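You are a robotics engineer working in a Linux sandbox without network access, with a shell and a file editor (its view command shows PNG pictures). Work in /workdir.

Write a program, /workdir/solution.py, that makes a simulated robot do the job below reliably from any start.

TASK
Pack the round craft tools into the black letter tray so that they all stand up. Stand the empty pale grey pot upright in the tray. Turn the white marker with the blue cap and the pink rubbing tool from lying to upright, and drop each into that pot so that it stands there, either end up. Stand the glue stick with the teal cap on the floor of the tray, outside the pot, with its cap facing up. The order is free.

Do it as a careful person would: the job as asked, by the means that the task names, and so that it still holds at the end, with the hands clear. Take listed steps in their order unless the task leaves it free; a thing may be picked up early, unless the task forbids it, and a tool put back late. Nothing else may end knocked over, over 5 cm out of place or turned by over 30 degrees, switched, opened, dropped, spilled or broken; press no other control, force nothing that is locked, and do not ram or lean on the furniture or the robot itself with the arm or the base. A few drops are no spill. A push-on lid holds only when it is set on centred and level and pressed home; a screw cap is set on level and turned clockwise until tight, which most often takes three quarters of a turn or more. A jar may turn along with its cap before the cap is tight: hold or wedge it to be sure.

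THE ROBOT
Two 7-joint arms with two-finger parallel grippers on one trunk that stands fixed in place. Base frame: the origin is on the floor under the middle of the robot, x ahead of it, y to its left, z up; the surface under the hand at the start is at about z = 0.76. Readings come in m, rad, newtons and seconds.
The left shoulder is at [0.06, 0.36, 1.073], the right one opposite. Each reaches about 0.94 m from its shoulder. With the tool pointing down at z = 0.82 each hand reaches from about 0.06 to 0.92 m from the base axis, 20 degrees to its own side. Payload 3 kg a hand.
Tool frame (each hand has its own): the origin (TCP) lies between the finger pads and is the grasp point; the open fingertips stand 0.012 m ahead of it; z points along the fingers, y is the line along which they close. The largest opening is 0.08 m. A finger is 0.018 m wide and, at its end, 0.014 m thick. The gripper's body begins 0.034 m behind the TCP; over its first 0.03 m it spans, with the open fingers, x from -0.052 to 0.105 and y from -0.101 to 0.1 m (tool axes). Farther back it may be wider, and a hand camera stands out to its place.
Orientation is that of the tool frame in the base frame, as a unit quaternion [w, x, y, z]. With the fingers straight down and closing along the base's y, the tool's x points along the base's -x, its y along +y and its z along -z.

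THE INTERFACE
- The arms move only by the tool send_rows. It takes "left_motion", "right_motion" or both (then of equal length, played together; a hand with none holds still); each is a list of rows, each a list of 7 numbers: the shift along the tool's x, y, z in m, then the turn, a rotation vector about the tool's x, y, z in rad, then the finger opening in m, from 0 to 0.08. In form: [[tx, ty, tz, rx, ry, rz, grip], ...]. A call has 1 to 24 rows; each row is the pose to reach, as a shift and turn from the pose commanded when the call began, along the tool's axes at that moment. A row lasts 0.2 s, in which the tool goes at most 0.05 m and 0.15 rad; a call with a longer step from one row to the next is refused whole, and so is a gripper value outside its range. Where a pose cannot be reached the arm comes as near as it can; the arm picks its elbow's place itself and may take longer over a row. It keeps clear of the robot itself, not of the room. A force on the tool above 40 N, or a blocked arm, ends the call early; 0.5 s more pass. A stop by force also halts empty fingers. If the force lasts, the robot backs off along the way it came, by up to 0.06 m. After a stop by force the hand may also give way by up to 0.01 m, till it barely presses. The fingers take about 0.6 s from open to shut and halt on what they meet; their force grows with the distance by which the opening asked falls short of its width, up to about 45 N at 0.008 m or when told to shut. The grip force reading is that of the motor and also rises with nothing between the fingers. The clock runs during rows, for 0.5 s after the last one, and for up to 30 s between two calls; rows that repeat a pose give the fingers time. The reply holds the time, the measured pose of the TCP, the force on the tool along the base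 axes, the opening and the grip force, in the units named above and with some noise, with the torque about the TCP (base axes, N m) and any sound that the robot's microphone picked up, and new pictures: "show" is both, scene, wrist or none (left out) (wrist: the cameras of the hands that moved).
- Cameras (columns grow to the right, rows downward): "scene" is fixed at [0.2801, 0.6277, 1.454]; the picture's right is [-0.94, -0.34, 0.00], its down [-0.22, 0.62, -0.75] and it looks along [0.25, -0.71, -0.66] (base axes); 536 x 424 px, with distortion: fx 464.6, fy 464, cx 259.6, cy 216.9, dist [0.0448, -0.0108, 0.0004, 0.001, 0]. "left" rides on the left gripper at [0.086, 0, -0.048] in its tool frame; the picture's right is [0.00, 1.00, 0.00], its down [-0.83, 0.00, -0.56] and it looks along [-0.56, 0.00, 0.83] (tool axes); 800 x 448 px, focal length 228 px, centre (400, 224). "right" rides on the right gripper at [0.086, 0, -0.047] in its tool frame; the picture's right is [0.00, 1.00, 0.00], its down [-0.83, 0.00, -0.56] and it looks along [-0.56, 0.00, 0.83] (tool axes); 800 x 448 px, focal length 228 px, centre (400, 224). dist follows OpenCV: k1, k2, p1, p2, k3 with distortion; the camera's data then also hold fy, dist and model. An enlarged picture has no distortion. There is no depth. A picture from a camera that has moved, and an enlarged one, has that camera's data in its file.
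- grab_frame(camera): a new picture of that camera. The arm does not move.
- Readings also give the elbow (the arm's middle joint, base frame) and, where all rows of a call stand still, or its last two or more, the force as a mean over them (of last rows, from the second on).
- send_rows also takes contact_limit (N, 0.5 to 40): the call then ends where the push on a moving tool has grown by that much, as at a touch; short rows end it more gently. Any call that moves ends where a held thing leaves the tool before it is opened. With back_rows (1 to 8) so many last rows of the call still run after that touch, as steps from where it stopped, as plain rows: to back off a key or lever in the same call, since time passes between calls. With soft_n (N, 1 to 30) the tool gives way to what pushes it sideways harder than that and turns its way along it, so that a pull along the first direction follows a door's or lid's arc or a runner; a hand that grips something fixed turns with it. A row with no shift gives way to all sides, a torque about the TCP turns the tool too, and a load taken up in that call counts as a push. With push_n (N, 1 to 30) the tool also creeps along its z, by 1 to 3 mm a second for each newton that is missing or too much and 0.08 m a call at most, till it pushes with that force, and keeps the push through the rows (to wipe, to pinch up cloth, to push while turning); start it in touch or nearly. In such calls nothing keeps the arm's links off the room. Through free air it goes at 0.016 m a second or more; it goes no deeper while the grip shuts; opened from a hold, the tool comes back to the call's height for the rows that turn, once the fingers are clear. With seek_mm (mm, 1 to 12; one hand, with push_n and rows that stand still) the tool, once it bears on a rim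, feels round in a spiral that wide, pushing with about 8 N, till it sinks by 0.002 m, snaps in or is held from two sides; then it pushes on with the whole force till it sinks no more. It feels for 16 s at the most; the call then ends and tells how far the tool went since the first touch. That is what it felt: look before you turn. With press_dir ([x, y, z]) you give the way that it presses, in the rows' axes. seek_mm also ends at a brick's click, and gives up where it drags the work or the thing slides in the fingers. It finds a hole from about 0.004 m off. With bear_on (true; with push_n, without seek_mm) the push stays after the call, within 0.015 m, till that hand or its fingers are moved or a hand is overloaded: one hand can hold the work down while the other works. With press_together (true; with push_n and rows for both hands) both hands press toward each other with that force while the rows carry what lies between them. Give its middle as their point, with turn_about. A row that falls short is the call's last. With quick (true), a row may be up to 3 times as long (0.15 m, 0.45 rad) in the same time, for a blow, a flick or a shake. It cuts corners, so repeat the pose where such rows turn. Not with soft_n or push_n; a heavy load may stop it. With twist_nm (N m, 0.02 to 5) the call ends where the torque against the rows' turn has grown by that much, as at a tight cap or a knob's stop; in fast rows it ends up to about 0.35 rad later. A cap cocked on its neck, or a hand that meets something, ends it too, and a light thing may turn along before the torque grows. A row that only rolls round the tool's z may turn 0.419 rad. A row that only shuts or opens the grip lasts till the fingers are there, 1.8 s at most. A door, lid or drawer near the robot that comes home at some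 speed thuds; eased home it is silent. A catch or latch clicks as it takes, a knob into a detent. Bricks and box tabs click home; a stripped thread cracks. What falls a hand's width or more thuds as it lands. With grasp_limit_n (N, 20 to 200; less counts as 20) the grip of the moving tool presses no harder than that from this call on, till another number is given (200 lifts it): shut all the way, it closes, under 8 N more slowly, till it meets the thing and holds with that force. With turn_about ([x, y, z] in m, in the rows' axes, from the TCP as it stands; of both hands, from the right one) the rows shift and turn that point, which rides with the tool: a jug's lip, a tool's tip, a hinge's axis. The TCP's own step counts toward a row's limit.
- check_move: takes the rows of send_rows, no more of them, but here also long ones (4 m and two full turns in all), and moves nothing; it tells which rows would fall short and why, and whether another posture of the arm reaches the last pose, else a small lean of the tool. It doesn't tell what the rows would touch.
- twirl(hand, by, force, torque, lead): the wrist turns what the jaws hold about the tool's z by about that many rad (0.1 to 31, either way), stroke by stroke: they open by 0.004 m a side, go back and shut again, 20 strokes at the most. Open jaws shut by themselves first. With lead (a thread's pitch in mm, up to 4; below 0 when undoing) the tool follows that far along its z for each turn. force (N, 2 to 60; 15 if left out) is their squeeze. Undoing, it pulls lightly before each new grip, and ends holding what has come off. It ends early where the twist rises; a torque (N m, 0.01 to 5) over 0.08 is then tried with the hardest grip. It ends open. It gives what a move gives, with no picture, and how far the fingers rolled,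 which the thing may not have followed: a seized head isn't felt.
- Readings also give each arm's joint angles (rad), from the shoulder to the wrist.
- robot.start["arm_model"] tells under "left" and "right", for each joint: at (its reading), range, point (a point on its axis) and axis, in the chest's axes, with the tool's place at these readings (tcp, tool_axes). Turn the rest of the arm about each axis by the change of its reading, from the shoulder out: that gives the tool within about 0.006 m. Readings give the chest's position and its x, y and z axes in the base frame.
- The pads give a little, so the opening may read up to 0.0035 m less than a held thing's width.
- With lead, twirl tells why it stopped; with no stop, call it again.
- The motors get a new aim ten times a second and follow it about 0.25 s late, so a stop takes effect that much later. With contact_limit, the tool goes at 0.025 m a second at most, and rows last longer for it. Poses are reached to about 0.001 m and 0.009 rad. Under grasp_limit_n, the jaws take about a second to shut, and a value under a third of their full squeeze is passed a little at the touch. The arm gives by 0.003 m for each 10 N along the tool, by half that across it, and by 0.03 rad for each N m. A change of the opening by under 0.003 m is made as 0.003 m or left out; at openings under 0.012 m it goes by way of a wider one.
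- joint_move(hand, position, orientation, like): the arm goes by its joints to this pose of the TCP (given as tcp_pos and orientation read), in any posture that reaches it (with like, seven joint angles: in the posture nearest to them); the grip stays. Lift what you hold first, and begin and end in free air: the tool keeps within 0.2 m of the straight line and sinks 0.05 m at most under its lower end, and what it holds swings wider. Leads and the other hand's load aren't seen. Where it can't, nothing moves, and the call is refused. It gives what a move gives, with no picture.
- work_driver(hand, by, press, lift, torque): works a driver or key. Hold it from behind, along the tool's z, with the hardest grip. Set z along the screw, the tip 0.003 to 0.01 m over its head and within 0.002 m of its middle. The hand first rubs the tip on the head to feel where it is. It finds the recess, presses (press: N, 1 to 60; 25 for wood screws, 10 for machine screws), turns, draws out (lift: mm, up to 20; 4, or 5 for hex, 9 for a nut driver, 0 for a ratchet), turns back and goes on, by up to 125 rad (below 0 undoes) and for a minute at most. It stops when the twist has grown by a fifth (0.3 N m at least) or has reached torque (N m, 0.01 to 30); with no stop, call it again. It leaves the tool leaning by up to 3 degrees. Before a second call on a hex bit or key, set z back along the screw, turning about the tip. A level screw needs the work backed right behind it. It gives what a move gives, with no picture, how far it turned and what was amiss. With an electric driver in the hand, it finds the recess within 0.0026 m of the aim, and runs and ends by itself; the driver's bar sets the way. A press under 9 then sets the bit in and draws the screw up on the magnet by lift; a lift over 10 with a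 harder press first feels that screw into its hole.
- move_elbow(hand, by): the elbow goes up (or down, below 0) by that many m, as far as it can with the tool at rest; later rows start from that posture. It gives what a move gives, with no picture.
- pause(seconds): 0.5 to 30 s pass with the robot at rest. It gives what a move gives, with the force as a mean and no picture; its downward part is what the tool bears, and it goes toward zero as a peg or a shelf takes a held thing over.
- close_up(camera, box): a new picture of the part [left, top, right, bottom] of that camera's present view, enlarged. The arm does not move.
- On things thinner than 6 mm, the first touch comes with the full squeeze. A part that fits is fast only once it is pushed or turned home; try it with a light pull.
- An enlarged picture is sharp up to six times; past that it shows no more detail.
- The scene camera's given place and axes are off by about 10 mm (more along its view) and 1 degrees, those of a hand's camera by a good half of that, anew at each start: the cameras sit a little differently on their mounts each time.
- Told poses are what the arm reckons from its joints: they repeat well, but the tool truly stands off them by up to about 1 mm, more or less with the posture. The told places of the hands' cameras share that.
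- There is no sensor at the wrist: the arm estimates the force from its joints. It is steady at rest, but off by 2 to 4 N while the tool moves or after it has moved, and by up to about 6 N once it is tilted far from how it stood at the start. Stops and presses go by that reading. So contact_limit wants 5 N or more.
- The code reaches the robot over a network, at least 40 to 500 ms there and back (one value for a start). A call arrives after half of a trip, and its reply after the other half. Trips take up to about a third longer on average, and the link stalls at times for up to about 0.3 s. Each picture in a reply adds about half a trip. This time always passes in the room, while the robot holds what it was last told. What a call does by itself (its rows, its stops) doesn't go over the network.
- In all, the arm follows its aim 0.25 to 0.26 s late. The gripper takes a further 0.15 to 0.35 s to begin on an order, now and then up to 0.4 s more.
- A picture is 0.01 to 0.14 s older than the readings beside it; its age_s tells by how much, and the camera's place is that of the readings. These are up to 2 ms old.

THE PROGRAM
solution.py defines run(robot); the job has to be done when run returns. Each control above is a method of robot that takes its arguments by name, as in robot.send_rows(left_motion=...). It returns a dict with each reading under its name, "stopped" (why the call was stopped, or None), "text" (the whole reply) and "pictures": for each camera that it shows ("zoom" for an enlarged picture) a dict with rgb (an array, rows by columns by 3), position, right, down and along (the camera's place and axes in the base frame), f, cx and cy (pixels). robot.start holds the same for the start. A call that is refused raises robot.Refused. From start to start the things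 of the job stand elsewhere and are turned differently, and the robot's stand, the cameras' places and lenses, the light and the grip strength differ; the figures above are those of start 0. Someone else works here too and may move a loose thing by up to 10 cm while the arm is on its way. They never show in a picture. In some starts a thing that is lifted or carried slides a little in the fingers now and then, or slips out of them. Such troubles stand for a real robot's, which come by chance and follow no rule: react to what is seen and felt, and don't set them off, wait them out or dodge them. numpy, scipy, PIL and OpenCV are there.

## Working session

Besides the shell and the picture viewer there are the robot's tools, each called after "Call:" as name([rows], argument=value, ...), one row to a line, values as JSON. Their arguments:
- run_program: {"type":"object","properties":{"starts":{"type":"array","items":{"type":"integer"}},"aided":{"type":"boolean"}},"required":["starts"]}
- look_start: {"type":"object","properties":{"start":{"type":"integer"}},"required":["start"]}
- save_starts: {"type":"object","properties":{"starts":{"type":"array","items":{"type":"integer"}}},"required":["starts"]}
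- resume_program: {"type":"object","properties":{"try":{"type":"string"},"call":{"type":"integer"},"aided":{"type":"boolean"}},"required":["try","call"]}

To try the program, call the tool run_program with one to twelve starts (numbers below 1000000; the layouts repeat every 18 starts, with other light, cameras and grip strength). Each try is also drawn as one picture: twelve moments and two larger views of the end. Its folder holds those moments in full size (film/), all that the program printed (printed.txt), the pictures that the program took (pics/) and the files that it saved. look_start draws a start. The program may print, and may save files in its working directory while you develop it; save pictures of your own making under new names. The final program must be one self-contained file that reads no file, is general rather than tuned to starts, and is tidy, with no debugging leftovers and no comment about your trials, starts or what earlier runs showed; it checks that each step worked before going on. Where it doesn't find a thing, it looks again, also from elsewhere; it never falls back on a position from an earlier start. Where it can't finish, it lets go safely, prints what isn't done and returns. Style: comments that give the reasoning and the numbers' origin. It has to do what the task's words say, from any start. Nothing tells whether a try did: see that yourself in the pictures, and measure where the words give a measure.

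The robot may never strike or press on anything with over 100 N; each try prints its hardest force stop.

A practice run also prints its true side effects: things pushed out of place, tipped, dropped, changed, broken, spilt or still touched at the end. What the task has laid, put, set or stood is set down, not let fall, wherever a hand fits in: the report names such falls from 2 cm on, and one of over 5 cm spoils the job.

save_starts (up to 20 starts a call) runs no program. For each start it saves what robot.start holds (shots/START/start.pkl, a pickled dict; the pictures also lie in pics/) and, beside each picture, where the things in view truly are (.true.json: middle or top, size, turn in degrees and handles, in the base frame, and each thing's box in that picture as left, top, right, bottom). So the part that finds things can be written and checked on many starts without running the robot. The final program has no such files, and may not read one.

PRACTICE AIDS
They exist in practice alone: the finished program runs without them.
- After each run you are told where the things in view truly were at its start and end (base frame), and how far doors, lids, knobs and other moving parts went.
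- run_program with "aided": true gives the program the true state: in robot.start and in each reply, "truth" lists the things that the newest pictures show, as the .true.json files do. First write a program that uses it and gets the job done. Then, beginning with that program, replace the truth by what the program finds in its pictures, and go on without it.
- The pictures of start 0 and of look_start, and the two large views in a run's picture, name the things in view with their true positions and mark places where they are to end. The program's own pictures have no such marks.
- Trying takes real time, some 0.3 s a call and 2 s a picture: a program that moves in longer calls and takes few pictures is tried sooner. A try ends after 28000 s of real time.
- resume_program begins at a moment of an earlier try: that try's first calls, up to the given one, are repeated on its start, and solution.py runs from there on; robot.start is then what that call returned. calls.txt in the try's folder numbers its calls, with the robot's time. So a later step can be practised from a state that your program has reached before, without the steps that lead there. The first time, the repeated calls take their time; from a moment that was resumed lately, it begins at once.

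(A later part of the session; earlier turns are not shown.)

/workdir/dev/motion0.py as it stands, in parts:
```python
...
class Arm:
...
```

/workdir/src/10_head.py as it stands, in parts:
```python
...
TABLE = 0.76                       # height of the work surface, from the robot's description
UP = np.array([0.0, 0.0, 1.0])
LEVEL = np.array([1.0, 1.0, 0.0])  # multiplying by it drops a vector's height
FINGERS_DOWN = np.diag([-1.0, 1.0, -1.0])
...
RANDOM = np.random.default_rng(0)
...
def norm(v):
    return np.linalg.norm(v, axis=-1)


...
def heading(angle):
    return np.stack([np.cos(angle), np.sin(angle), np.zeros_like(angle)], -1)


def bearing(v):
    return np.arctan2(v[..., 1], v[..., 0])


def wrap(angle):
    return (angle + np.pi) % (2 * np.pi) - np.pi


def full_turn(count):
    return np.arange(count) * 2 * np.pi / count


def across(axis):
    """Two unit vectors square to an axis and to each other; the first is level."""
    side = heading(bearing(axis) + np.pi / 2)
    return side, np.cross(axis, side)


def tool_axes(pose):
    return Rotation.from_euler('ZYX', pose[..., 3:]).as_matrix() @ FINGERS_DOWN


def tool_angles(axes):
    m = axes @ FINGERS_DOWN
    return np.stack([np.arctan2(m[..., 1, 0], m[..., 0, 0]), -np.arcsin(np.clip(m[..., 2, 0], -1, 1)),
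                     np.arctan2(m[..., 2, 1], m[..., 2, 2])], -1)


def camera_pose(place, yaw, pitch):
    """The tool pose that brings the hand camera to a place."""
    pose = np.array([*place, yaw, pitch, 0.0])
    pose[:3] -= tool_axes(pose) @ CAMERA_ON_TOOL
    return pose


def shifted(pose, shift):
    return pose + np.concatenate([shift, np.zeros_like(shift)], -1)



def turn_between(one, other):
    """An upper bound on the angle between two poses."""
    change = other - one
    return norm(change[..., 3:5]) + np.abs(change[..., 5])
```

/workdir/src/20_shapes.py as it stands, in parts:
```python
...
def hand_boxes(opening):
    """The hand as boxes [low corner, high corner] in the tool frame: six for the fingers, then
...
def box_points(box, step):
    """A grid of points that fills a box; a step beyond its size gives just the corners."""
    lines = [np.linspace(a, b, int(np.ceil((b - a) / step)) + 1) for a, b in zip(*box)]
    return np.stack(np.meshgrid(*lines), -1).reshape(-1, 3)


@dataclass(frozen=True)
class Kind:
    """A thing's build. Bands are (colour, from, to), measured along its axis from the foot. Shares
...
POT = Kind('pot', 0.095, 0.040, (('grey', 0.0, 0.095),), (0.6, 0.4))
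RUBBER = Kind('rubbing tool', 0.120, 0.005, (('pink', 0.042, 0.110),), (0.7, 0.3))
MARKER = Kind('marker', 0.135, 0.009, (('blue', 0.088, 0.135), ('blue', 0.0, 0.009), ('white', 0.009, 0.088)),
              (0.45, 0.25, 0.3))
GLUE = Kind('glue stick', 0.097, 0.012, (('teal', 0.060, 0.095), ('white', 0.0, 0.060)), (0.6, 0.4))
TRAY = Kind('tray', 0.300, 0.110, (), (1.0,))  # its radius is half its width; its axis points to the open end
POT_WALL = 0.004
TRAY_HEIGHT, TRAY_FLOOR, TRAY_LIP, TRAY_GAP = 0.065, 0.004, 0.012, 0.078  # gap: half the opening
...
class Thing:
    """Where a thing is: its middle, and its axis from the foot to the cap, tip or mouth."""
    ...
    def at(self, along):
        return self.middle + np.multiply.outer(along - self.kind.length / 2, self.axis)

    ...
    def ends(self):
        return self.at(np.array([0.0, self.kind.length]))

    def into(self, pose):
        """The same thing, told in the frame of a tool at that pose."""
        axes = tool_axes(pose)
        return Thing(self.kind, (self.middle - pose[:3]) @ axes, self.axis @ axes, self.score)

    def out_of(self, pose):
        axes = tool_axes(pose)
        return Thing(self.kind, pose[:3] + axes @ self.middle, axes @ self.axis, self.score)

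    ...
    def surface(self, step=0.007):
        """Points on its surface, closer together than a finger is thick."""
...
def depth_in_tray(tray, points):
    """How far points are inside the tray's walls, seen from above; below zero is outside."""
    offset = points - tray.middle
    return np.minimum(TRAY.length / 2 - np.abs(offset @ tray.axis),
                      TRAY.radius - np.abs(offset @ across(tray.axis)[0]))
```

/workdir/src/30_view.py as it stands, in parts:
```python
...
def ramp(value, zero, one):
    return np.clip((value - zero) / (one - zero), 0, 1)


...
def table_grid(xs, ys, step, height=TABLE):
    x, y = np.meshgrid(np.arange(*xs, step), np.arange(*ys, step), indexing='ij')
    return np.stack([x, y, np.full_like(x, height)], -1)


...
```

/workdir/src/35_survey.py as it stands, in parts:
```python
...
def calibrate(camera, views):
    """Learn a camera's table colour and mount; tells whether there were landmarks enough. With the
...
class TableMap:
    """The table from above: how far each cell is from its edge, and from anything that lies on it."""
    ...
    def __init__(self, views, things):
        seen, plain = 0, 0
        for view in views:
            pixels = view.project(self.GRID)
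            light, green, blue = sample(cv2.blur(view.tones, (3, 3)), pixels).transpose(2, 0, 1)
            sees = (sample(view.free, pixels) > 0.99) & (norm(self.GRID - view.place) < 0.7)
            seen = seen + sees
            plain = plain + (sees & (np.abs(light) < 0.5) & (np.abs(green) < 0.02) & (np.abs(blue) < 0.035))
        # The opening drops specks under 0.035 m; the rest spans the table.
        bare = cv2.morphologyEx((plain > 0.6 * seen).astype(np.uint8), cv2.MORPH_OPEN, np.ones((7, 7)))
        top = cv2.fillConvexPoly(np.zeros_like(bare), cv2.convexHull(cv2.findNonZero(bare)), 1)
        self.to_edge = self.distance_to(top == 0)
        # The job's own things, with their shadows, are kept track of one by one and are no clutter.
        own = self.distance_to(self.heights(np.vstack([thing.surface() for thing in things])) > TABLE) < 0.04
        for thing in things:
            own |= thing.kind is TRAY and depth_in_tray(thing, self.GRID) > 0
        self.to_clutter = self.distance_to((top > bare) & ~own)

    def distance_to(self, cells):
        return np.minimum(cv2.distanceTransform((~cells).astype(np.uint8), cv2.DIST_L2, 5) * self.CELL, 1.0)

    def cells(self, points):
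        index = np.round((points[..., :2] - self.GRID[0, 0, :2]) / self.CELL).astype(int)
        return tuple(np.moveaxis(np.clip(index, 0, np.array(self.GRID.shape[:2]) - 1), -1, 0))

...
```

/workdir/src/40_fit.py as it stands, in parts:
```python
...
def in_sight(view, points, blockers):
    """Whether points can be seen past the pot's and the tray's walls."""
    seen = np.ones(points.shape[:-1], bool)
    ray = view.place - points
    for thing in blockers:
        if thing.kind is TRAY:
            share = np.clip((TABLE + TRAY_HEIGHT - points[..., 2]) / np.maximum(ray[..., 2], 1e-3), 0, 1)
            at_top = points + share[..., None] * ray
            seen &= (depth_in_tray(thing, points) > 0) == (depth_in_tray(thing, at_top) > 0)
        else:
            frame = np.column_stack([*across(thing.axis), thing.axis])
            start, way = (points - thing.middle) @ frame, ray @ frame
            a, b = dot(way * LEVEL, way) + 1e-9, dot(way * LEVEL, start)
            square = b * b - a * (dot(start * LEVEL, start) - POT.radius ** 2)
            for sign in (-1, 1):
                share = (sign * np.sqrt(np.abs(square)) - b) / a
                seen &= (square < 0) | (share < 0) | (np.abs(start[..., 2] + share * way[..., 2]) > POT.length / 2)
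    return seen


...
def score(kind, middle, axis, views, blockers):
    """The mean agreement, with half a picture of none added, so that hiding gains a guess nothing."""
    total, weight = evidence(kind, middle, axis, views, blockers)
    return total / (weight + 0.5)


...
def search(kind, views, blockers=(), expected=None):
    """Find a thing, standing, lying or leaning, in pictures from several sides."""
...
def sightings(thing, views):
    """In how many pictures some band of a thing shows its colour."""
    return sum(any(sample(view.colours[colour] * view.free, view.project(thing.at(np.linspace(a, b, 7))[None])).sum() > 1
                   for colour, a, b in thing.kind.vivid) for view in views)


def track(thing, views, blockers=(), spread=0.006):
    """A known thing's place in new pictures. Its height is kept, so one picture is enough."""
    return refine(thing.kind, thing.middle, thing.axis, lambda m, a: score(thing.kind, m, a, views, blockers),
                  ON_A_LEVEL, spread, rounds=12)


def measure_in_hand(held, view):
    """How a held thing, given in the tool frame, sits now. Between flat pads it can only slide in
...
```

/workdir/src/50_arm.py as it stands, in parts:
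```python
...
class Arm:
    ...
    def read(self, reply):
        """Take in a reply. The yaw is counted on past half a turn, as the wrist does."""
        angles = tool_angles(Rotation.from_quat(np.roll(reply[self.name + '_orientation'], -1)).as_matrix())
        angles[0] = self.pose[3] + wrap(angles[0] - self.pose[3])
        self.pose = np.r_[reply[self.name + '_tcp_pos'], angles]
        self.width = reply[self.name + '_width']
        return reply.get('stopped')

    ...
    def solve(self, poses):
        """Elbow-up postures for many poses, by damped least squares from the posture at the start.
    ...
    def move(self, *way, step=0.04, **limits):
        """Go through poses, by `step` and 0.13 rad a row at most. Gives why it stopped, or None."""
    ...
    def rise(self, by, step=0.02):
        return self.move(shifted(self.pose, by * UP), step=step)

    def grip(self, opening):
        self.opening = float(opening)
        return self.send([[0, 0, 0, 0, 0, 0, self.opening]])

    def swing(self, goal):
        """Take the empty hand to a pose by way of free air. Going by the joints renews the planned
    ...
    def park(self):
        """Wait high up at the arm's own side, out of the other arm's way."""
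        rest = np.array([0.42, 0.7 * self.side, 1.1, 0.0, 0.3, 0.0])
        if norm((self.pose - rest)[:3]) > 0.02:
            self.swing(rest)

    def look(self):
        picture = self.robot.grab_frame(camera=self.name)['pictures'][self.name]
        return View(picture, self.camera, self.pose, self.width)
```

View /tmp/a.png

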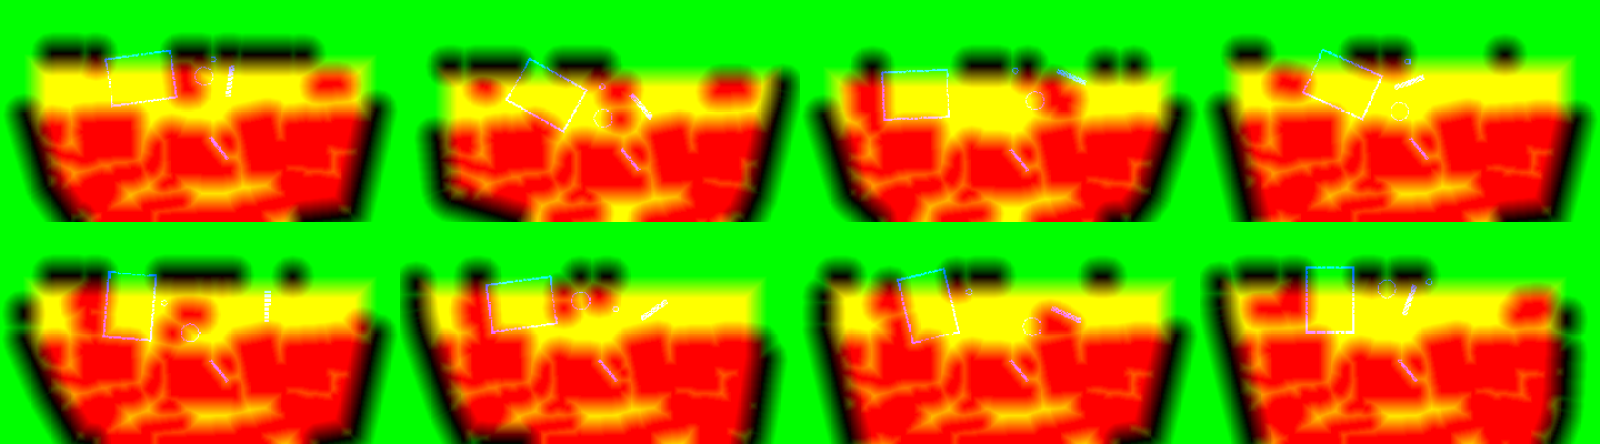

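```bash
cd /workdir && python - <<'E'
p='/workdir/src/35_survey.py'; s=open(p).read()
s=s.replace("""(norm(self.GRID - view.place) < 0.7)
""","""(norm(self.GRID - view.place) < 0.7)
            sees &= self.distance_to(~in_sight(view, self.GRID, things)) > 0.01
""").replace("(top > bare) & ~own)","(self.to_edge > 0.025) & (bare == 0) & ~own)").replace("plain > 0.6 * seen","plain > 0.5 * seen")
open(p,'w').write(s)
p='/workdir/src/40_fit.py'; s=open(p).read()
s=s.replace("""past the pot's and the tray's walls.""","""past the walls of other things.""")
s=s.replace("start) - POT.radius ** 2)","start) - thing.kind.radius ** 2)")
s=s.replace("""                seen &= (square < 0) | (share < 0) | (np.abs(start[..., 2] + share * way[..., 2]) > POT.length / 2)
""","""                beyond = np.abs(start[..., 2] + share * way[..., 2]) > thing.kind.length / 2
                seen &= (square < 0) | (share < 0) | beyond
""")
open(p,'w').write(s)
E
cat > src/60_plan.py <<'E'


# ----------------------------------------------------------------------------------- planning
# Grips and places are chosen by cost. The weights only rank possible choices: a joint near its
# limit costs 1, and so does a hand that all but touches something.

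PAD_REACH, PAD_HALF = 0.012, 0.009  # a pad's extent ahead of the TCP, and to either side
ROD_LEAN = np.radians(10)  # about how a rod comes to rest in the pot; it also spares the wrist

# How far from its foot a thing is best gripped. The marker and the rubbing tool then reach the
# pot's floor with the hand over the rim; the glue stick's cap stays clear of the palm.
GRIP_AT = {POT: 0.081, RUBBER: 0.082, MARKER: 0.113, GLUE: 0.082}


def grip_width(kind):
    """What the opening reads on a thing; flat pads on the pot's curved wall read 1.5 mm more."""
    return POT_WALL + 0.0015 if kind is POT else 2 * kind.radius


def hand_room(poses, opening, points, boxes=slice(None)):
    """The distance from the hand to the nearest of the points, for many poses; 0.05 m at most."""
    boxes = hand_boxes(opening)[boxes].astype(np.float32)
    room = np.full(len(poses), 0.05)
    for i, (pose, axes) in enumerate(zip(poses, tool_axes(poses))):
        local = ((points - pose[:3]) @ axes).astype(np.float32)
        local = local[((local > boxes.min((0, 1)) - 0.03) & (local < boxes.max((0, 1)) + 0.03)).all(1), None]
        if len(local):
            room[i] = min(0.05, norm(np.maximum(np.maximum(boxes[:, 0] - local, local - boxes[:, 1]), 0)).min())
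    return room


def tightness(room, least=0.002, ample=0.03):
    return np.where(room > least, ramp(room, ample, 0.0) ** 2, np.inf)


def with_undersides(points):
    """Obstacles for a hand that comes from above, which can't get below an overhang."""
    lower = np.vstack([points - UP * drop for drop in (0.0, 0.02, 0.04)])
    lower = lower[lower[:, 2] >= TABLE]
    return lower[np.unique(np.round(lower / [0.004, 0.004, 0.008]), axis=0, return_index=True)[1]]


@dataclass
class Hold:
    """A way to grip a thing, and how the thing then sits in the tool frame."""
    pose: np.ndarray
    opening: float
    held: Thing
    cost: float


def holds(thing, awkward):
    """Ways to grip a thing. The fingers close across its axis and point toward its foot, at an
    angle `slope` to it. With 53 degrees a lying rod is picked at 37 degrees of pitch and stood up
    at -53, and the camera clears the table both times. The awkward ways are for a thing that fell
    into a tight place: anywhere along it, from either end, rolled or askew."""
    kind, length = thing.kind, thing.kind.length
    if kind is POT:  # too wide for the fingers, so its wall is pinched; lying, only its very rim can be
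        styles = [(0, GRIP_AT[POT], 0.0)] + [(slope, length - depth, 30 * (0.009 - depth))
                                             for slope in (40, 46, 53) for depth in (0.009, 0.006, 0.003)]
    else:
        styles = [(slope, GRIP_AT[kind] - back, cost + 15 * back)
                  for slope, cost in [(0, 0.0), (53, 0.05), (45, 0.2)] + awkward * [(70, 0.3), (90, 0.3)]
                  for back in [0.0] + awkward * [0.012, 0.03, 0.05, 0.07] if slope or not back]
    side, up = across(thing.axis)
    found = []
    for (slope, reach, cost), spin, end in product(styles, full_turn(36), [1] + (awkward and kind is not POT) * [-1]):
        slope, top, inward = np.radians(slope), end * thing.axis, np.sin(spin) * side - np.cos(spin) * up
        x, z = -np.sin(slope) * top - np.cos(slope) * inward, np.sin(slope) * inward - np.cos(slope) * top
        y = np.cross(z, x)
        yaw, pitch, roll = tool_angles(np.column_stack([x, y, z]))
        along = length / 2 + end * (reach - length / 2)
        if not -0.95 < pitch < 0.9 or abs(roll) > (0.55 if awkward else 0.15) or (kind is RUBBER and along < 0.045):
            continue
        for wall, spare, skew in product([1, -1] if kind is POT else [0], [0.012] + awkward * [0.004],
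                                         [0.0] + awkward * [-0.4, 0.4, -0.8, 0.8]):
            opening = round((grip_width(kind) + 2 * spare + 2 * PAD_HALF * np.sin(abs(skew))) / np.cos(skew), 3)
            place = thing.at(along) + wall * (POT.radius - POT_WALL / 2) * y
            # On a lying rod the fingertips go down to its underside and no farther.
            tips = PAD_REACH * abs(z[2]) + PAD_HALF * abs(x[2]) + (opening / 2 + 0.014) * abs(y[2])
            lift = max(0.0, tips - kind.radius - 0.001) if abs(top[2]) < 0.7 else 0.0
            bite = PAD_REACH * np.sin(slope) + PAD_HALF * np.cos(slope) - lift
            if opening > 0.08 or bite < 0.004 or (wall and skew < 0):
                continue
            pose = np.r_[place + lift * UP, yaw, pitch, roll]
            held = thing.into(pose)  # closing fingers turn a thing square to them, and centre it
            held.middle[1] = -wall * (POT.radius - POT_WALL / 2)
            pose[2 if wall else 3] += skew * (0.018 if wall else 1)  # a pot is skewed by pinching higher up
            found.append(Hold(pose, opening, held, cost + abs(roll) + abs(skew) + 40 * (0.012 - spare)))
    return found


def poses_holding(held, along, places, lean):
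    """Tool poses, at every yaw, that bring a point of a held thing's axis to each of the places,
    with the axis leaning from upright by `lean` toward the hand."""
    x, y, z = FINGERS_DOWN @ held.axis
    yaws = np.radians(np.arange(-240, 241, 15))
    poses = np.zeros((len(places), len(yaws), 6))
    poses[..., 3], poses[..., 4] = yaws, lean - np.arctan2(x, z)
    poses[..., 5] = np.arctan2(y, z) if z > 0.9 else 0.0
    poses = poses.reshape(-1, 6)
    poses[:, :3] = np.repeat(places, len(yaws), axis=0) - tool_axes(poses) @ held.at(along)
    return poses, np.repeat(np.arange(len(places)), len(yaws))


def spread_out(points, costs, count, apart):
    """The indices of the cheapest points that lie some way apart."""
    chosen = []
    for i in np.argsort(costs):
        if len(chosen) < count and np.isfinite(costs[i]) and all(norm(points[i] - points[j]) > apart for j in chosen):
            chosen.append(i)
    return np.array(chosen, int)


def is_in_pot(thing, pot):
    """Whether a thing's lower end rests on the floor of the upright pot."""
    foot = min(thing.ends, key=lambda end: end[2]) - pot.at(0.0)
    return pot.tilt < 0.15 and norm(foot * LEVEL) < POT.radius and foot[2] < 0.03 and abs(thing.axis[2]) > 0.7


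class Planner:
    """Plans the moving of one thing among the others as they now stand."""

    def __init__(self, kind, things, table, bumps):
        self.kind, self.things, self.table, self.tray = kind, things, table, things[TRAY]
        self.others = [thing for thing in things.values() if thing.kind is not kind]
        self.cargo = [thing for thing in self.others if kind is POT and is_in_pot(thing, things[POT])]
        self.fixed = np.vstack([thing.surface() for thing in self.others if thing not in self.cargo] + bumps)
        self.obstacles = with_undersides(self.fixed)
        self.heights = table.heights(self.fixed)
        self.to_others = table.distance_to(self.heights > TABLE + 0.002)
        # How bad it would be to lose the thing over each cell, bare table being 1: beside something
        # tall it has to go high, in the tray it is hard to pick up, near the edge it may roll off.
        to_tall = table.distance_to(self.heights > TABLE + 0.03) - kind.radius
        outside = depth_in_tray(self.tray, table.GRID) < 0
        self.risk = (3 - 2 * outside + 5 * ramp(to_tall, 0.05, 0.015) + 1.5 * ramp(table.to_clutter, 0.03, 0.0)
                     + outside * (6 * ramp(table.to_edge, 0.1, 0.03) + 50 * (table.to_edge == 0)))

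    def pose_costs(self, arms, poses, opening, obstacles):
        """For each arm, what it costs to have the hand at each pose."""
        body = np.vstack([box_points(box, 0.03) for box in hand_boxes(0.0)[6:]])
        body = poses[:, None, :3] + body @ tool_axes(poses).transpose(0, 2, 1)
        height = body[..., 2] - TABLE
        over_clutter = (self.table.to_clutter[self.table.cells(body)] == 0) * ramp(height, 0.045, 0.02)
        cost = tightness(height.min(1) - TRAY_FLOOR, ample=0.015) + 0.5 * over_clutter.max(1)
        cost += tightness(hand_room(poses, opening, obstacles))
        costs, possible = np.full((len(arms), len(poses)), np.inf), np.isfinite(cost)
        for row, arm in zip(costs, arms if possible.any() else []):
            _, strain, balls = arm.solve(poses[possible])
            room = np.minimum(cKDTree(obstacles).query(balls)[0], balls[..., 2] - TABLE) - BALL_RADII
            row[possible] = (cost[possible] + strain + tightness(room.min(1)) + 0.02 * np.abs(poses[possible, 3])
                             + 0.3 * norm((poses[possible, :3] - arm.shoulder) * LEVEL))
        return costs

    def routes(self, start, end):
        """Ways from one place to another with one bend, the least risky first, and their risks."""
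        bends = (start + end) / 2 * LEVEL + table_grid((-0.24, 0.25), (-0.24, 0.25), 0.03, 0.0).reshape(-1, 3)
        share, risk = np.linspace(0, 1, 30)[:, None, None], 0
        for point in (start * LEVEL, end * LEVEL):
            risk = risk + self.risk[self.table.cells(point + share * (bends - point))].mean(0) * norm(bends - point)
        order = np.argsort(risk)
        return bends[order], risk[order]

    def best_spots(self, spots, costs, start, count):
        few = spread_out(spots, costs, 60, 0.018)
        spots, costs = spots[few], costs[few] + [self.routes(start, spot)[1][0] for spot in spots[few]]
        few = spread_out(spots, costs, count, 0.028)
        return spots[few], costs[few]

    def tray_spots(self, start):
        """Free places on the tray's floor. Not over the table's edge, where the tray might tip, and
        with room about them: 0.02 m for the pot, more for the hand beside the glue stick."""
        inside = depth_in_tray(self.tray, self.table.GRID) > 0
        ample = 0.03 if self.kind is POT else 0.08
        costs = 2 * tightness(self.to_others[inside] - self.kind.radius, 0.018, ample)
        costs += 2 * ramp(self.table.to_edge[inside], 0.07, 0.0)
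        return self.best_spots(self.table.GRID[inside] + TRAY_FLOOR * UP, costs, start, 10)

    def table_spots(self, start):
        """Free places on the bare table, with room for the hand all round."""
        room = np.minimum(self.to_others - 0.03, np.minimum(self.table.to_clutter, self.table.to_edge))
        free = (room > 0.04) & (depth_in_tray(self.tray, self.table.GRID) < 0)
        costs = 2 * ramp(room[free], 0.11, 0.04) + ramp(np.abs(self.table.GRID[free][:, 1]), 0.15, 0.45)
        return self.best_spots(self.table.GRID[free], costs, start, 4)

    def final_poses(self, held, spots):
        """Poses that put a held thing where it is to end, and their costs."""
        if self.kind in (POT, GLUE):
            poses, spot = poses_holding(held, 0.0, spots[0], 0.0)
            return poses, spots[1][spot]
        # A rod is let go 8 mm over the pot's floor, or as much higher as keeps the TCP over the rim.
        gripped_at = self.kind.length / 2 - held.middle @ held.axis
        height = max(POT_WALL + 0.008, POT.length + 0.003 - gripped_at)
        pot = self.things[POT]
        feet = np.vstack([np.zeros(3), 0.008 * heading(full_turn(6)), 0.016 * heading(full_turn(8))])
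        poses, foot = poses_holding(held, 0.0, pot.at(height) + feet, ROD_LEAN)
        spine = poses[:, None, :3] + held.at(np.linspace(0, POT.length - height, 9)) @ tool_axes(poses).transpose(0, 2, 1)
        to_wall = POT.radius - POT_WALL - self.kind.radius - norm((spine - pot.middle) * LEVEL).max(1)
        costs = 0.5 * tightness(to_wall, 0.002, 0.012) + 20 * norm(feet)[foot] + (np.inf if height > 0.035 else 0)
        for other in self.others:  # the foot should get down past the other rod
            if other.kind is not POT and is_in_pot(other, pot):
                way_down = spine[:, :1] + np.linspace(0, 0.12, 9)[:, None] * UP
                gap = cKDTree(other.surface()).query(np.hstack([spine, way_down]))[0].min(1) - self.kind.radius
                costs += ramp(gap, 0.012, -0.005)
        return poses, costs

    def aside_poses(self, held, spots, standing):
        """Poses that put a held thing on the table, to be gripped anew, and their costs. Lying, it
        points away from the robot: handy for either arm, and it won't roll toward the edge."""
        if standing:
            poses, spot = poses_holding(held, 0.0, spots[0], 0.0)
            return poses, spots[1][spot]
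        either_way = Thing(held.kind, held.middle, -np.sign(held.axis[0]) * held.axis)
        poses, spot = poses_holding(either_way, held.kind.length / 2, spots[0] + held.kind.radius * UP, np.pi / 2)
        return poses, spots[1][spot] + 0.4 * (1 - (tool_axes(poses) @ held.axis)[:, 0])

    def places(self, arms, held, start, final, standing):
        """Poses at which to let a held thing go, and what each costs each arm."""
        if final and self.kind in (RUBBER, MARKER):
            poses, costs = self.final_poses(held, None)
        else:
            spots = self.tray_spots(start) if final else self.table_spots(start)
            if not len(spots[0]):
                return np.zeros((1, 6)), np.full((len(arms), 1), np.inf)
            poses, costs = self.final_poses(held, spots) if final else self.aside_poses(held, spots, standing)
        if not -1.05 < poses[0, 4] < 1.0:  # steeper, the wrist would come down to the table
            return poses, np.full((len(arms), len(poses)), np.inf)
        return poses, costs + self.pose_costs(arms, poses, release_opening(self.kind), self.obstacles)

    def grips(self, arms, awkward):
        """The possible grips as (cost, arm, hold), the cheapest first."""
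        thing = self.things[self.kind]
        obstacles = np.vstack([self.obstacles] + [with_undersides(rod.surface()) for rod in self.cargo])
        ways = [Hold(hold.pose + turn * np.eye(6)[3], hold.opening, hold.held, hold.cost)
                for hold in holds(thing, awkward) for turn in (-2 * np.pi, 0, 2 * np.pi)
                if abs(hold.pose[3] + turn) < 4.6]  # about as far as the wrist turns
        found = []
        for opening in {hold.opening for hold in ways}:
            alike = [hold for hold in ways if hold.opening == opening]
            poses = np.array([hold.pose for hold in alike])
            costs = self.pose_costs(arms, poses, opening, obstacles) + [hold.cost for hold in alike]
            costs += tightness(hand_room(poses, opening, thing.surface(), slice(6, None)), ample=0.008)
            found += [(costs[a, h], arms[a], alike[h]) for a, h in np.argwhere(np.isfinite(costs))]
        return sorted(found, key=lambda grip: grip[0])

    def choose(self, arms, final=True):
        """The best (arm, hold) for taking the thing to its place or, at an extra cost, for putting
        it aside first. None if it can't be gripped."""
        thing, best, known = self.things[self.kind], (np.inf, None), {}
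        for awkward in (False, True):
            for cost, arm, hold in self.grips(arms, awkward):
                for direct, extra in [(True, 0.0)] * final + [(False, 3.0)]:
                    if cost + extra >= best[0]:
                        continue
                    seat = (direct, *np.round(hold.held.middle / 0.008), *np.round(hold.held.axis / 0.05))
                    if seat not in known:
                        known[seat] = self.places(arms, hold.held, thing.middle, direct, thing.tilt < 0.4)
                    poses, costs = known[seat]
                    total = cost + extra + (costs[arms.index(arm)] + 0.05 * np.abs(poses[:, 3] - hold.pose[3])).min()
                    if total < best[0]:
                        best = total, (arm, hold)
            if best[1]:
                break
        return best[1]

    def carry_path(self, arm, held, goal):
        """Poses that take a held thing to over `goal`, as low as what lies below allows, so that a
        slip does little harm: 0.03 m over the table, 0.02 m over anything else."""
        hand = np.vstack([box_points(box, 0.02) for box in hand_boxes(arm.width)])
        load = np.vstack([hand, held.surface(0.012)])
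        heights = cv2.dilate(self.heights, cv2.getStructuringElement(cv2.MORPH_ELLIPSE, (7, 7)))
        heights = np.maximum(heights, TABLE + 0.01 + 0.01 * (self.table.to_clutter < 0.015))
        start, end = (held.out_of(pose).middle for pose in (arm.pose, goal))
        for bend in [*self.routes(start, end)[0][:5], (start + end) / 2 * LEVEL]:
            corners = np.array([start * LEVEL, bend, end * LEVEL])
            marks = np.r_[0, np.cumsum(norm(np.diff(corners, axis=0)) + 1e-6)]
            gone = np.linspace(0, marks[-1], 120)
            # A lying thing stays lying until it is near, and is upright 0.08 m before its place.
            turned = max(marks[-1] - 0.08, 0.5 * marks[-1])
            share = np.column_stack([ramp(gone, 0, turned)] + 2 * [ramp(gone, max(0, turned - 0.1), turned)])
            path = np.c_[np.zeros((len(gone), 3)), arm.pose[3:] + share * (goal - arm.pose)[3:]]
            path[:, :3] = interpolate(gone, marks, corners) - tool_axes(path) @ held.middle * LEVEL
            points = path[:, None, :3] + load @ tool_axes(path).transpose(0, 2, 1)
            needed = (heights[self.table.cells(points)] + 0.02 - points[..., 2]).max(1)
            # Rows of 0.02 m are slow enough that a dropped thing doesn't roll far.
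            rows = np.r_[0, np.cumsum(np.maximum(norm(np.diff(path[:, :3], axis=0)) / 0.02,
                                                 turn_between(path[:-1], path[1:]) / 0.11) + 1e-6)]
            path[:, 2] = (needed - 0.025 * np.maximum(np.abs(rows - rows[:, None]) - 0.5, 0)).max(1)
            path = interpolate(np.linspace(0, rows[-1], int(rows[-1]) + 2), rows, path)
            if np.isfinite(arm.solve(path)[1]).all():
                break
        return path
E
python - <<'E'
p='/workdir/src/60_plan.py'; s=open(p).read()
s=s.replace('''def hand_room(''','''def release_opening(kind):
    """Wide enough to rise without brushing the thing; the glue stick topples at a mere touch."""
    return grip_width(kind) + (0.013 if kind in (RUBBER, MARKER) else 0.024)


def hand_room(''')
open(p,'w').write(s)
p='/workdir/src/20_shapes.py'; s=open(p).read()
s=s.replace("@dataclass\nclass Thing","@dataclass(eq=False)\nclass Thing")
open(p,'w').write(s)
p='/workdir/src/10_head.py'; s=open(p).read()
s=s.replace('''def across(''','''def interpolate(at, marks, rows):
    return np.column_stack([np.interp(at, marks, column) for column in rows.T])


def across(''')
open(p,'w').write(s)
E
cat > src/70_job.py <<'E'


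# ------------------------------------------------------------------------------------ the job

# The pot comes first; the short rod before the long one, which would be in the hand's way; the
# glue stick last, so that nothing is carried past it once it stands.
ORDER = (POT, RUBBER, MARKER, GLUE)
MOST_TRIES = 9  # for each thing: enough for a few slips and a fresh grip after each

# Where the right hand's camera looks from (x, y, z, yaw, pitch); the left one's are mirrored.
# They cover the work area, and their wide range of yaw separates the mount's six errors.
SURVEY = np.array([(0.42, -0.25, 1.16, 0.0, 0.3), (0.68, 0.05, 1.07, -1.1, 0.2), (0.55, -0.15, 1.06, 0.2, -0.2),
                   (0.74, -0.33, 1.07, 1.6, 0.2), (0.82, -0.12, 1.09, 3.1, 0.55)])

# Things in plain sight score 0.5 to 0.8, half hidden ones 0.4; the best decoys, the teal glue gun
# and the blue tape, reach 0.33. One picture alone gives two thirds as much.
FOUND, FOUND_IN_ONE = 0.37, 0.27


class Job:
    """What is known of the table, and the steps that change it."""

    def __init__(self, robot):
        self.robot = robot
        self.arms = [Arm(robot, 'right'), Arm(robot, 'left')]
        self.things, self.table = {}, None
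        self.bumps = []      # places where a hand met something that the pictures hadn't shown
        self.fallen = set()  # things that slipped, and have not been set down by hand since
        self.tries = dict.fromkeys(ORDER, 0)

    def take(self, arm):
        """Make way for one arm."""
        for other in self.arms:
            if other is not arm:
                other.park()
        return arm

    # ------------------------------------------------------------------------------- looking

    def blockers(self, kind):
        return [self.things[k] for k in (TRAY, POT) if k in self.things and kind not in (k, TRAY)]

    def identify(self, kind, views):
        """Find a thing in the views, or else forget where it was."""
        found = search(kind, views, self.blockers(kind), self.things.pop(kind, None))
        if found and found.score > FOUND and (kind is TRAY or sightings(found, views) >= 2):
            self.things[kind] = found

    def sweep(self, arm, scatter):
        """Pictures of the whole work area, from places scattered about the usual ones."""
        self.take(arm).grip(0.08)
        views = []
        for x, y, z, yaw, pitch in SURVEY + scatter * RANDOM.uniform(-1, 1, SURVEY.shape) * [1, 1, 0, 3, 0]:
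            arm.swing(camera_pose((x, -arm.side * y, z), -arm.side * yaw, pitch))
            views.append(arm.look())
        return views

    def survey(self):
        """Calibrate both cameras, find everything and map the table."""
        for scatter in (0.0, 0.05, 0.08):
            sweeps = [(arm, self.sweep(arm, scatter)) for arm in self.arms[::-1]]
            if not all([calibrate(arm.camera, views) for arm, views in sweeps]):
                continue
            views = [view for _, views in sweeps for view in views]
            for kind in (TRAY,) + ORDER:
                self.identify(kind, views)
            if TRAY in self.things:
                self.table = TableMap(views, list(self.things.values()))
                return True
        return False

    def inspect(self, place, kind=None):
        """Look at a place from above and from three sides, and bring up to date all that is
        missing or should be in sight there, and in any case the thing `kind`."""
        arm = self.take(self.arms[0] if place[1] < 0.15 else self.arms[1])
        yaw, views = bearing(place - arm.shoulder), []
        first = RANDOM.uniform(-0.5, 0.5)  # never twice from quite the same side
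        for offset in [*(0.11 * heading(yaw + first + full_turn(3))), np.zeros(3)]:
            # The middle of the picture's free part lies 0.35 rad ahead of the fingers' direction.
            pose = camera_pose(place * LEVEL + offset + (TABLE + 0.3) * UP, yaw, 0.35 + offset @ heading(yaw) / 0.27)
            arm.opening = 0.08
            if not views or arm.move(pose):
                arm.swing(pose)
            views.append(arm.look())
        self.follow_tray(views)
        for other in ORDER:
            known = self.things.get(other)
            if other is kind or not known or norm((known.middle - place) * LEVEL) < 0.2:
                self.identify(other, views)

    def follow_tray(self, views):
        """Notice if the tray was moved. A slightly better fit is only glare or a cut-off view."""
        tray = self.things[TRAY]
        now = track(tray, views, spread=0.06)
        if now.score > max(FOUND_IN_ONE, score(TRAY, tray.middle, tray.axis, views, ())[0] + 0.1):
            self.things[TRAY] = now

    def find(self, kind, last_seen):
        """Look for a missing thing: round where it was last, then over the whole table."""
        places = [self.things[k].middle for k in (POT, TRAY) if k in self.things]
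        for place in sorted(places, key=lambda place: norm(place - last_seen)):
            if kind not in self.things and norm(place - last_seen) < 0.3:
                self.inspect(place)
        for arm in self.arms:
            if kind not in self.things:
                guess = search(kind, self.sweep(arm, 0.06), self.blockers(kind))
                if guess:
                    self.inspect(guess.middle)

    def is_done(self, kind):
        thing, pot = self.things.get(kind), self.things.get(POT)
        if not thing or TRAY not in self.things:
            return False
        if kind in (RUBBER, MARKER):
            return bool(pot) and is_in_pot(thing, pot)
        foot = thing.at(0.0)
        return (thing.tilt < 0.1 and depth_in_tray(self.things[TRAY], foot) > kind.radius and foot[2] < TABLE + 0.012
                and kind not in self.fallen and not (kind is GLUE and pot and is_in_pot(thing, pot)))

    # ------------------------------------------------------------------------------ handling

    def pick(self, arm, hold):
        """Close in on a thing, looking at it on the way, and grip it. Gives how it sits in the hand,
        or None if it isn't where it was, something is in the way, or the grip is wrong."""
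        kind, pose = hold.held.kind, hold.pose
        if abs(arm.opening - hold.opening) > 0.003:
            arm.grip(hold.opening)
        if arm.swing(shifted(pose, 0.11 * UP)):
            return None
        # Each look is followed by a step down: to where the tips are still over a standing thing,
        # then nearly all the way. The last look comes just before the fingers shut.
        for height, step, limit in [(0.04, 0.02, 10), (0.006, 0.005, 8), (0.0, 0.0015, 6)]:
            was = self.things[kind]
            now = track(was, [arm.look()], self.blockers(kind))
            if now.score < FOUND_IN_ONE or norm(now.middle - was.middle) > 0.012:
                return None
            turn = wrap(bearing(now.axis) - bearing(was.axis)) * (abs(was.axis[2]) < 0.7)
            pose = np.r_[now.middle + Rotation.from_rotvec(turn * UP).apply(pose[:3] - was.middle), pose[3] + turn, pose[4:]]
            self.things[kind] = now
            over = shifted(pose, UP * (arm.pose[2] - pose[2]))
            if arm.move(over, shifted(pose, height * UP), step=step, contact_limit=limit):
                if arm.pose[2] > pose[2] + 0.005:
                    self.bumps.append(arm.pose[None, :3] + 0.0)
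                    return None
                arm.rise(0.0015)  # the tips touch the table: they must be free to close
                break
        arm.grip(0.0)
        if arm.width < 0.0025 or abs(arm.width - grip_width(kind)) > 0.005:
            arm.grip(hold.opening)
            return None
        missed_by = (pose - arm.pose)[:3] @ tool_axes(pose) * [1, 0, 1]
        return Thing(kind, hold.held.middle + missed_by, hold.held.axis)

    def lower(self, arm, goal, kind):
        """Lower a held thing until it rests; tells whether it got there. The force reading wanders
        by some newtons, so a touch well above the goal has to repeat itself to count."""
        hangs = kind in (RUBBER, MARKER) and goal[4] < 0  # a rod is let go just over the pot's floor
        for limit in (6, 9):
            if arm.pose[2] > goal[2] + 0.012 and arm.move(shifted(goal, 0.012 * UP), step=0.005, contact_limit=limit):
                stopped = True
            else:
                stopped = arm.move(shifted(goal, UP * (0 if hangs else -0.008)), step=0.0015, contact_limit=limit - 1)
            if not holding(arm, kind):
                return False
            if not stopped or arm.pose[2] < goal[2] + (0.02 if hangs else 0.004):
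                return True
            if limit == 6:
                arm.rise(0.004)
        return arm.pose[2] < goal[2] + (0.04 if hangs else 0.012)

    def deliver(self, arm, held, final):
        """Take a gripped thing to its place or, failing that, aside, and lower it there.
        Gives how it sits in the hand by then."""
        kind, standing = held.kind, held.out_of(arm.pose).tilt < 0.4
        source = arm.pose
        arm.rise(0.03, step=0.01)
        goal = None
        for direct in [True] * 4 * final + [False] * 3:
            if not holding(arm, kind):
                return held
            view, before = arm.look(), (held, dict(self.things))
            held = measure_in_hand(held, view)
            if goal is not None:
                if direct and not self.target_is_there(kind, view):
                    final = False
                elif held.distance_to(before[0]) < 0.008 and all(
                        self.things[k].distance_to(was) < 0.006 for k, was in before[1].items()):
                    if self.lower(arm, goal, kind):
                        return held
                    if holding(arm, kind):
                        self.bumps.append(held.out_of(arm.pose).ends[:1])
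                    goal = None
                    continue
            planner = Planner(kind, self.things, self.table, self.bumps)
            poses, costs = planner.places([arm], held, held.out_of(arm.pose).middle, direct and final, standing)
            costs = costs[0] + 0.05 * np.abs(poses[:, 3] - arm.pose[3])
            goal = poses[costs.argmin()] if np.isfinite(costs.min()) else None
            if goal is not None and arm.move(*planner.carry_path(arm, held, goal), step=0.035):
                goal = None
        return held
E
```

```text
(no output)
```

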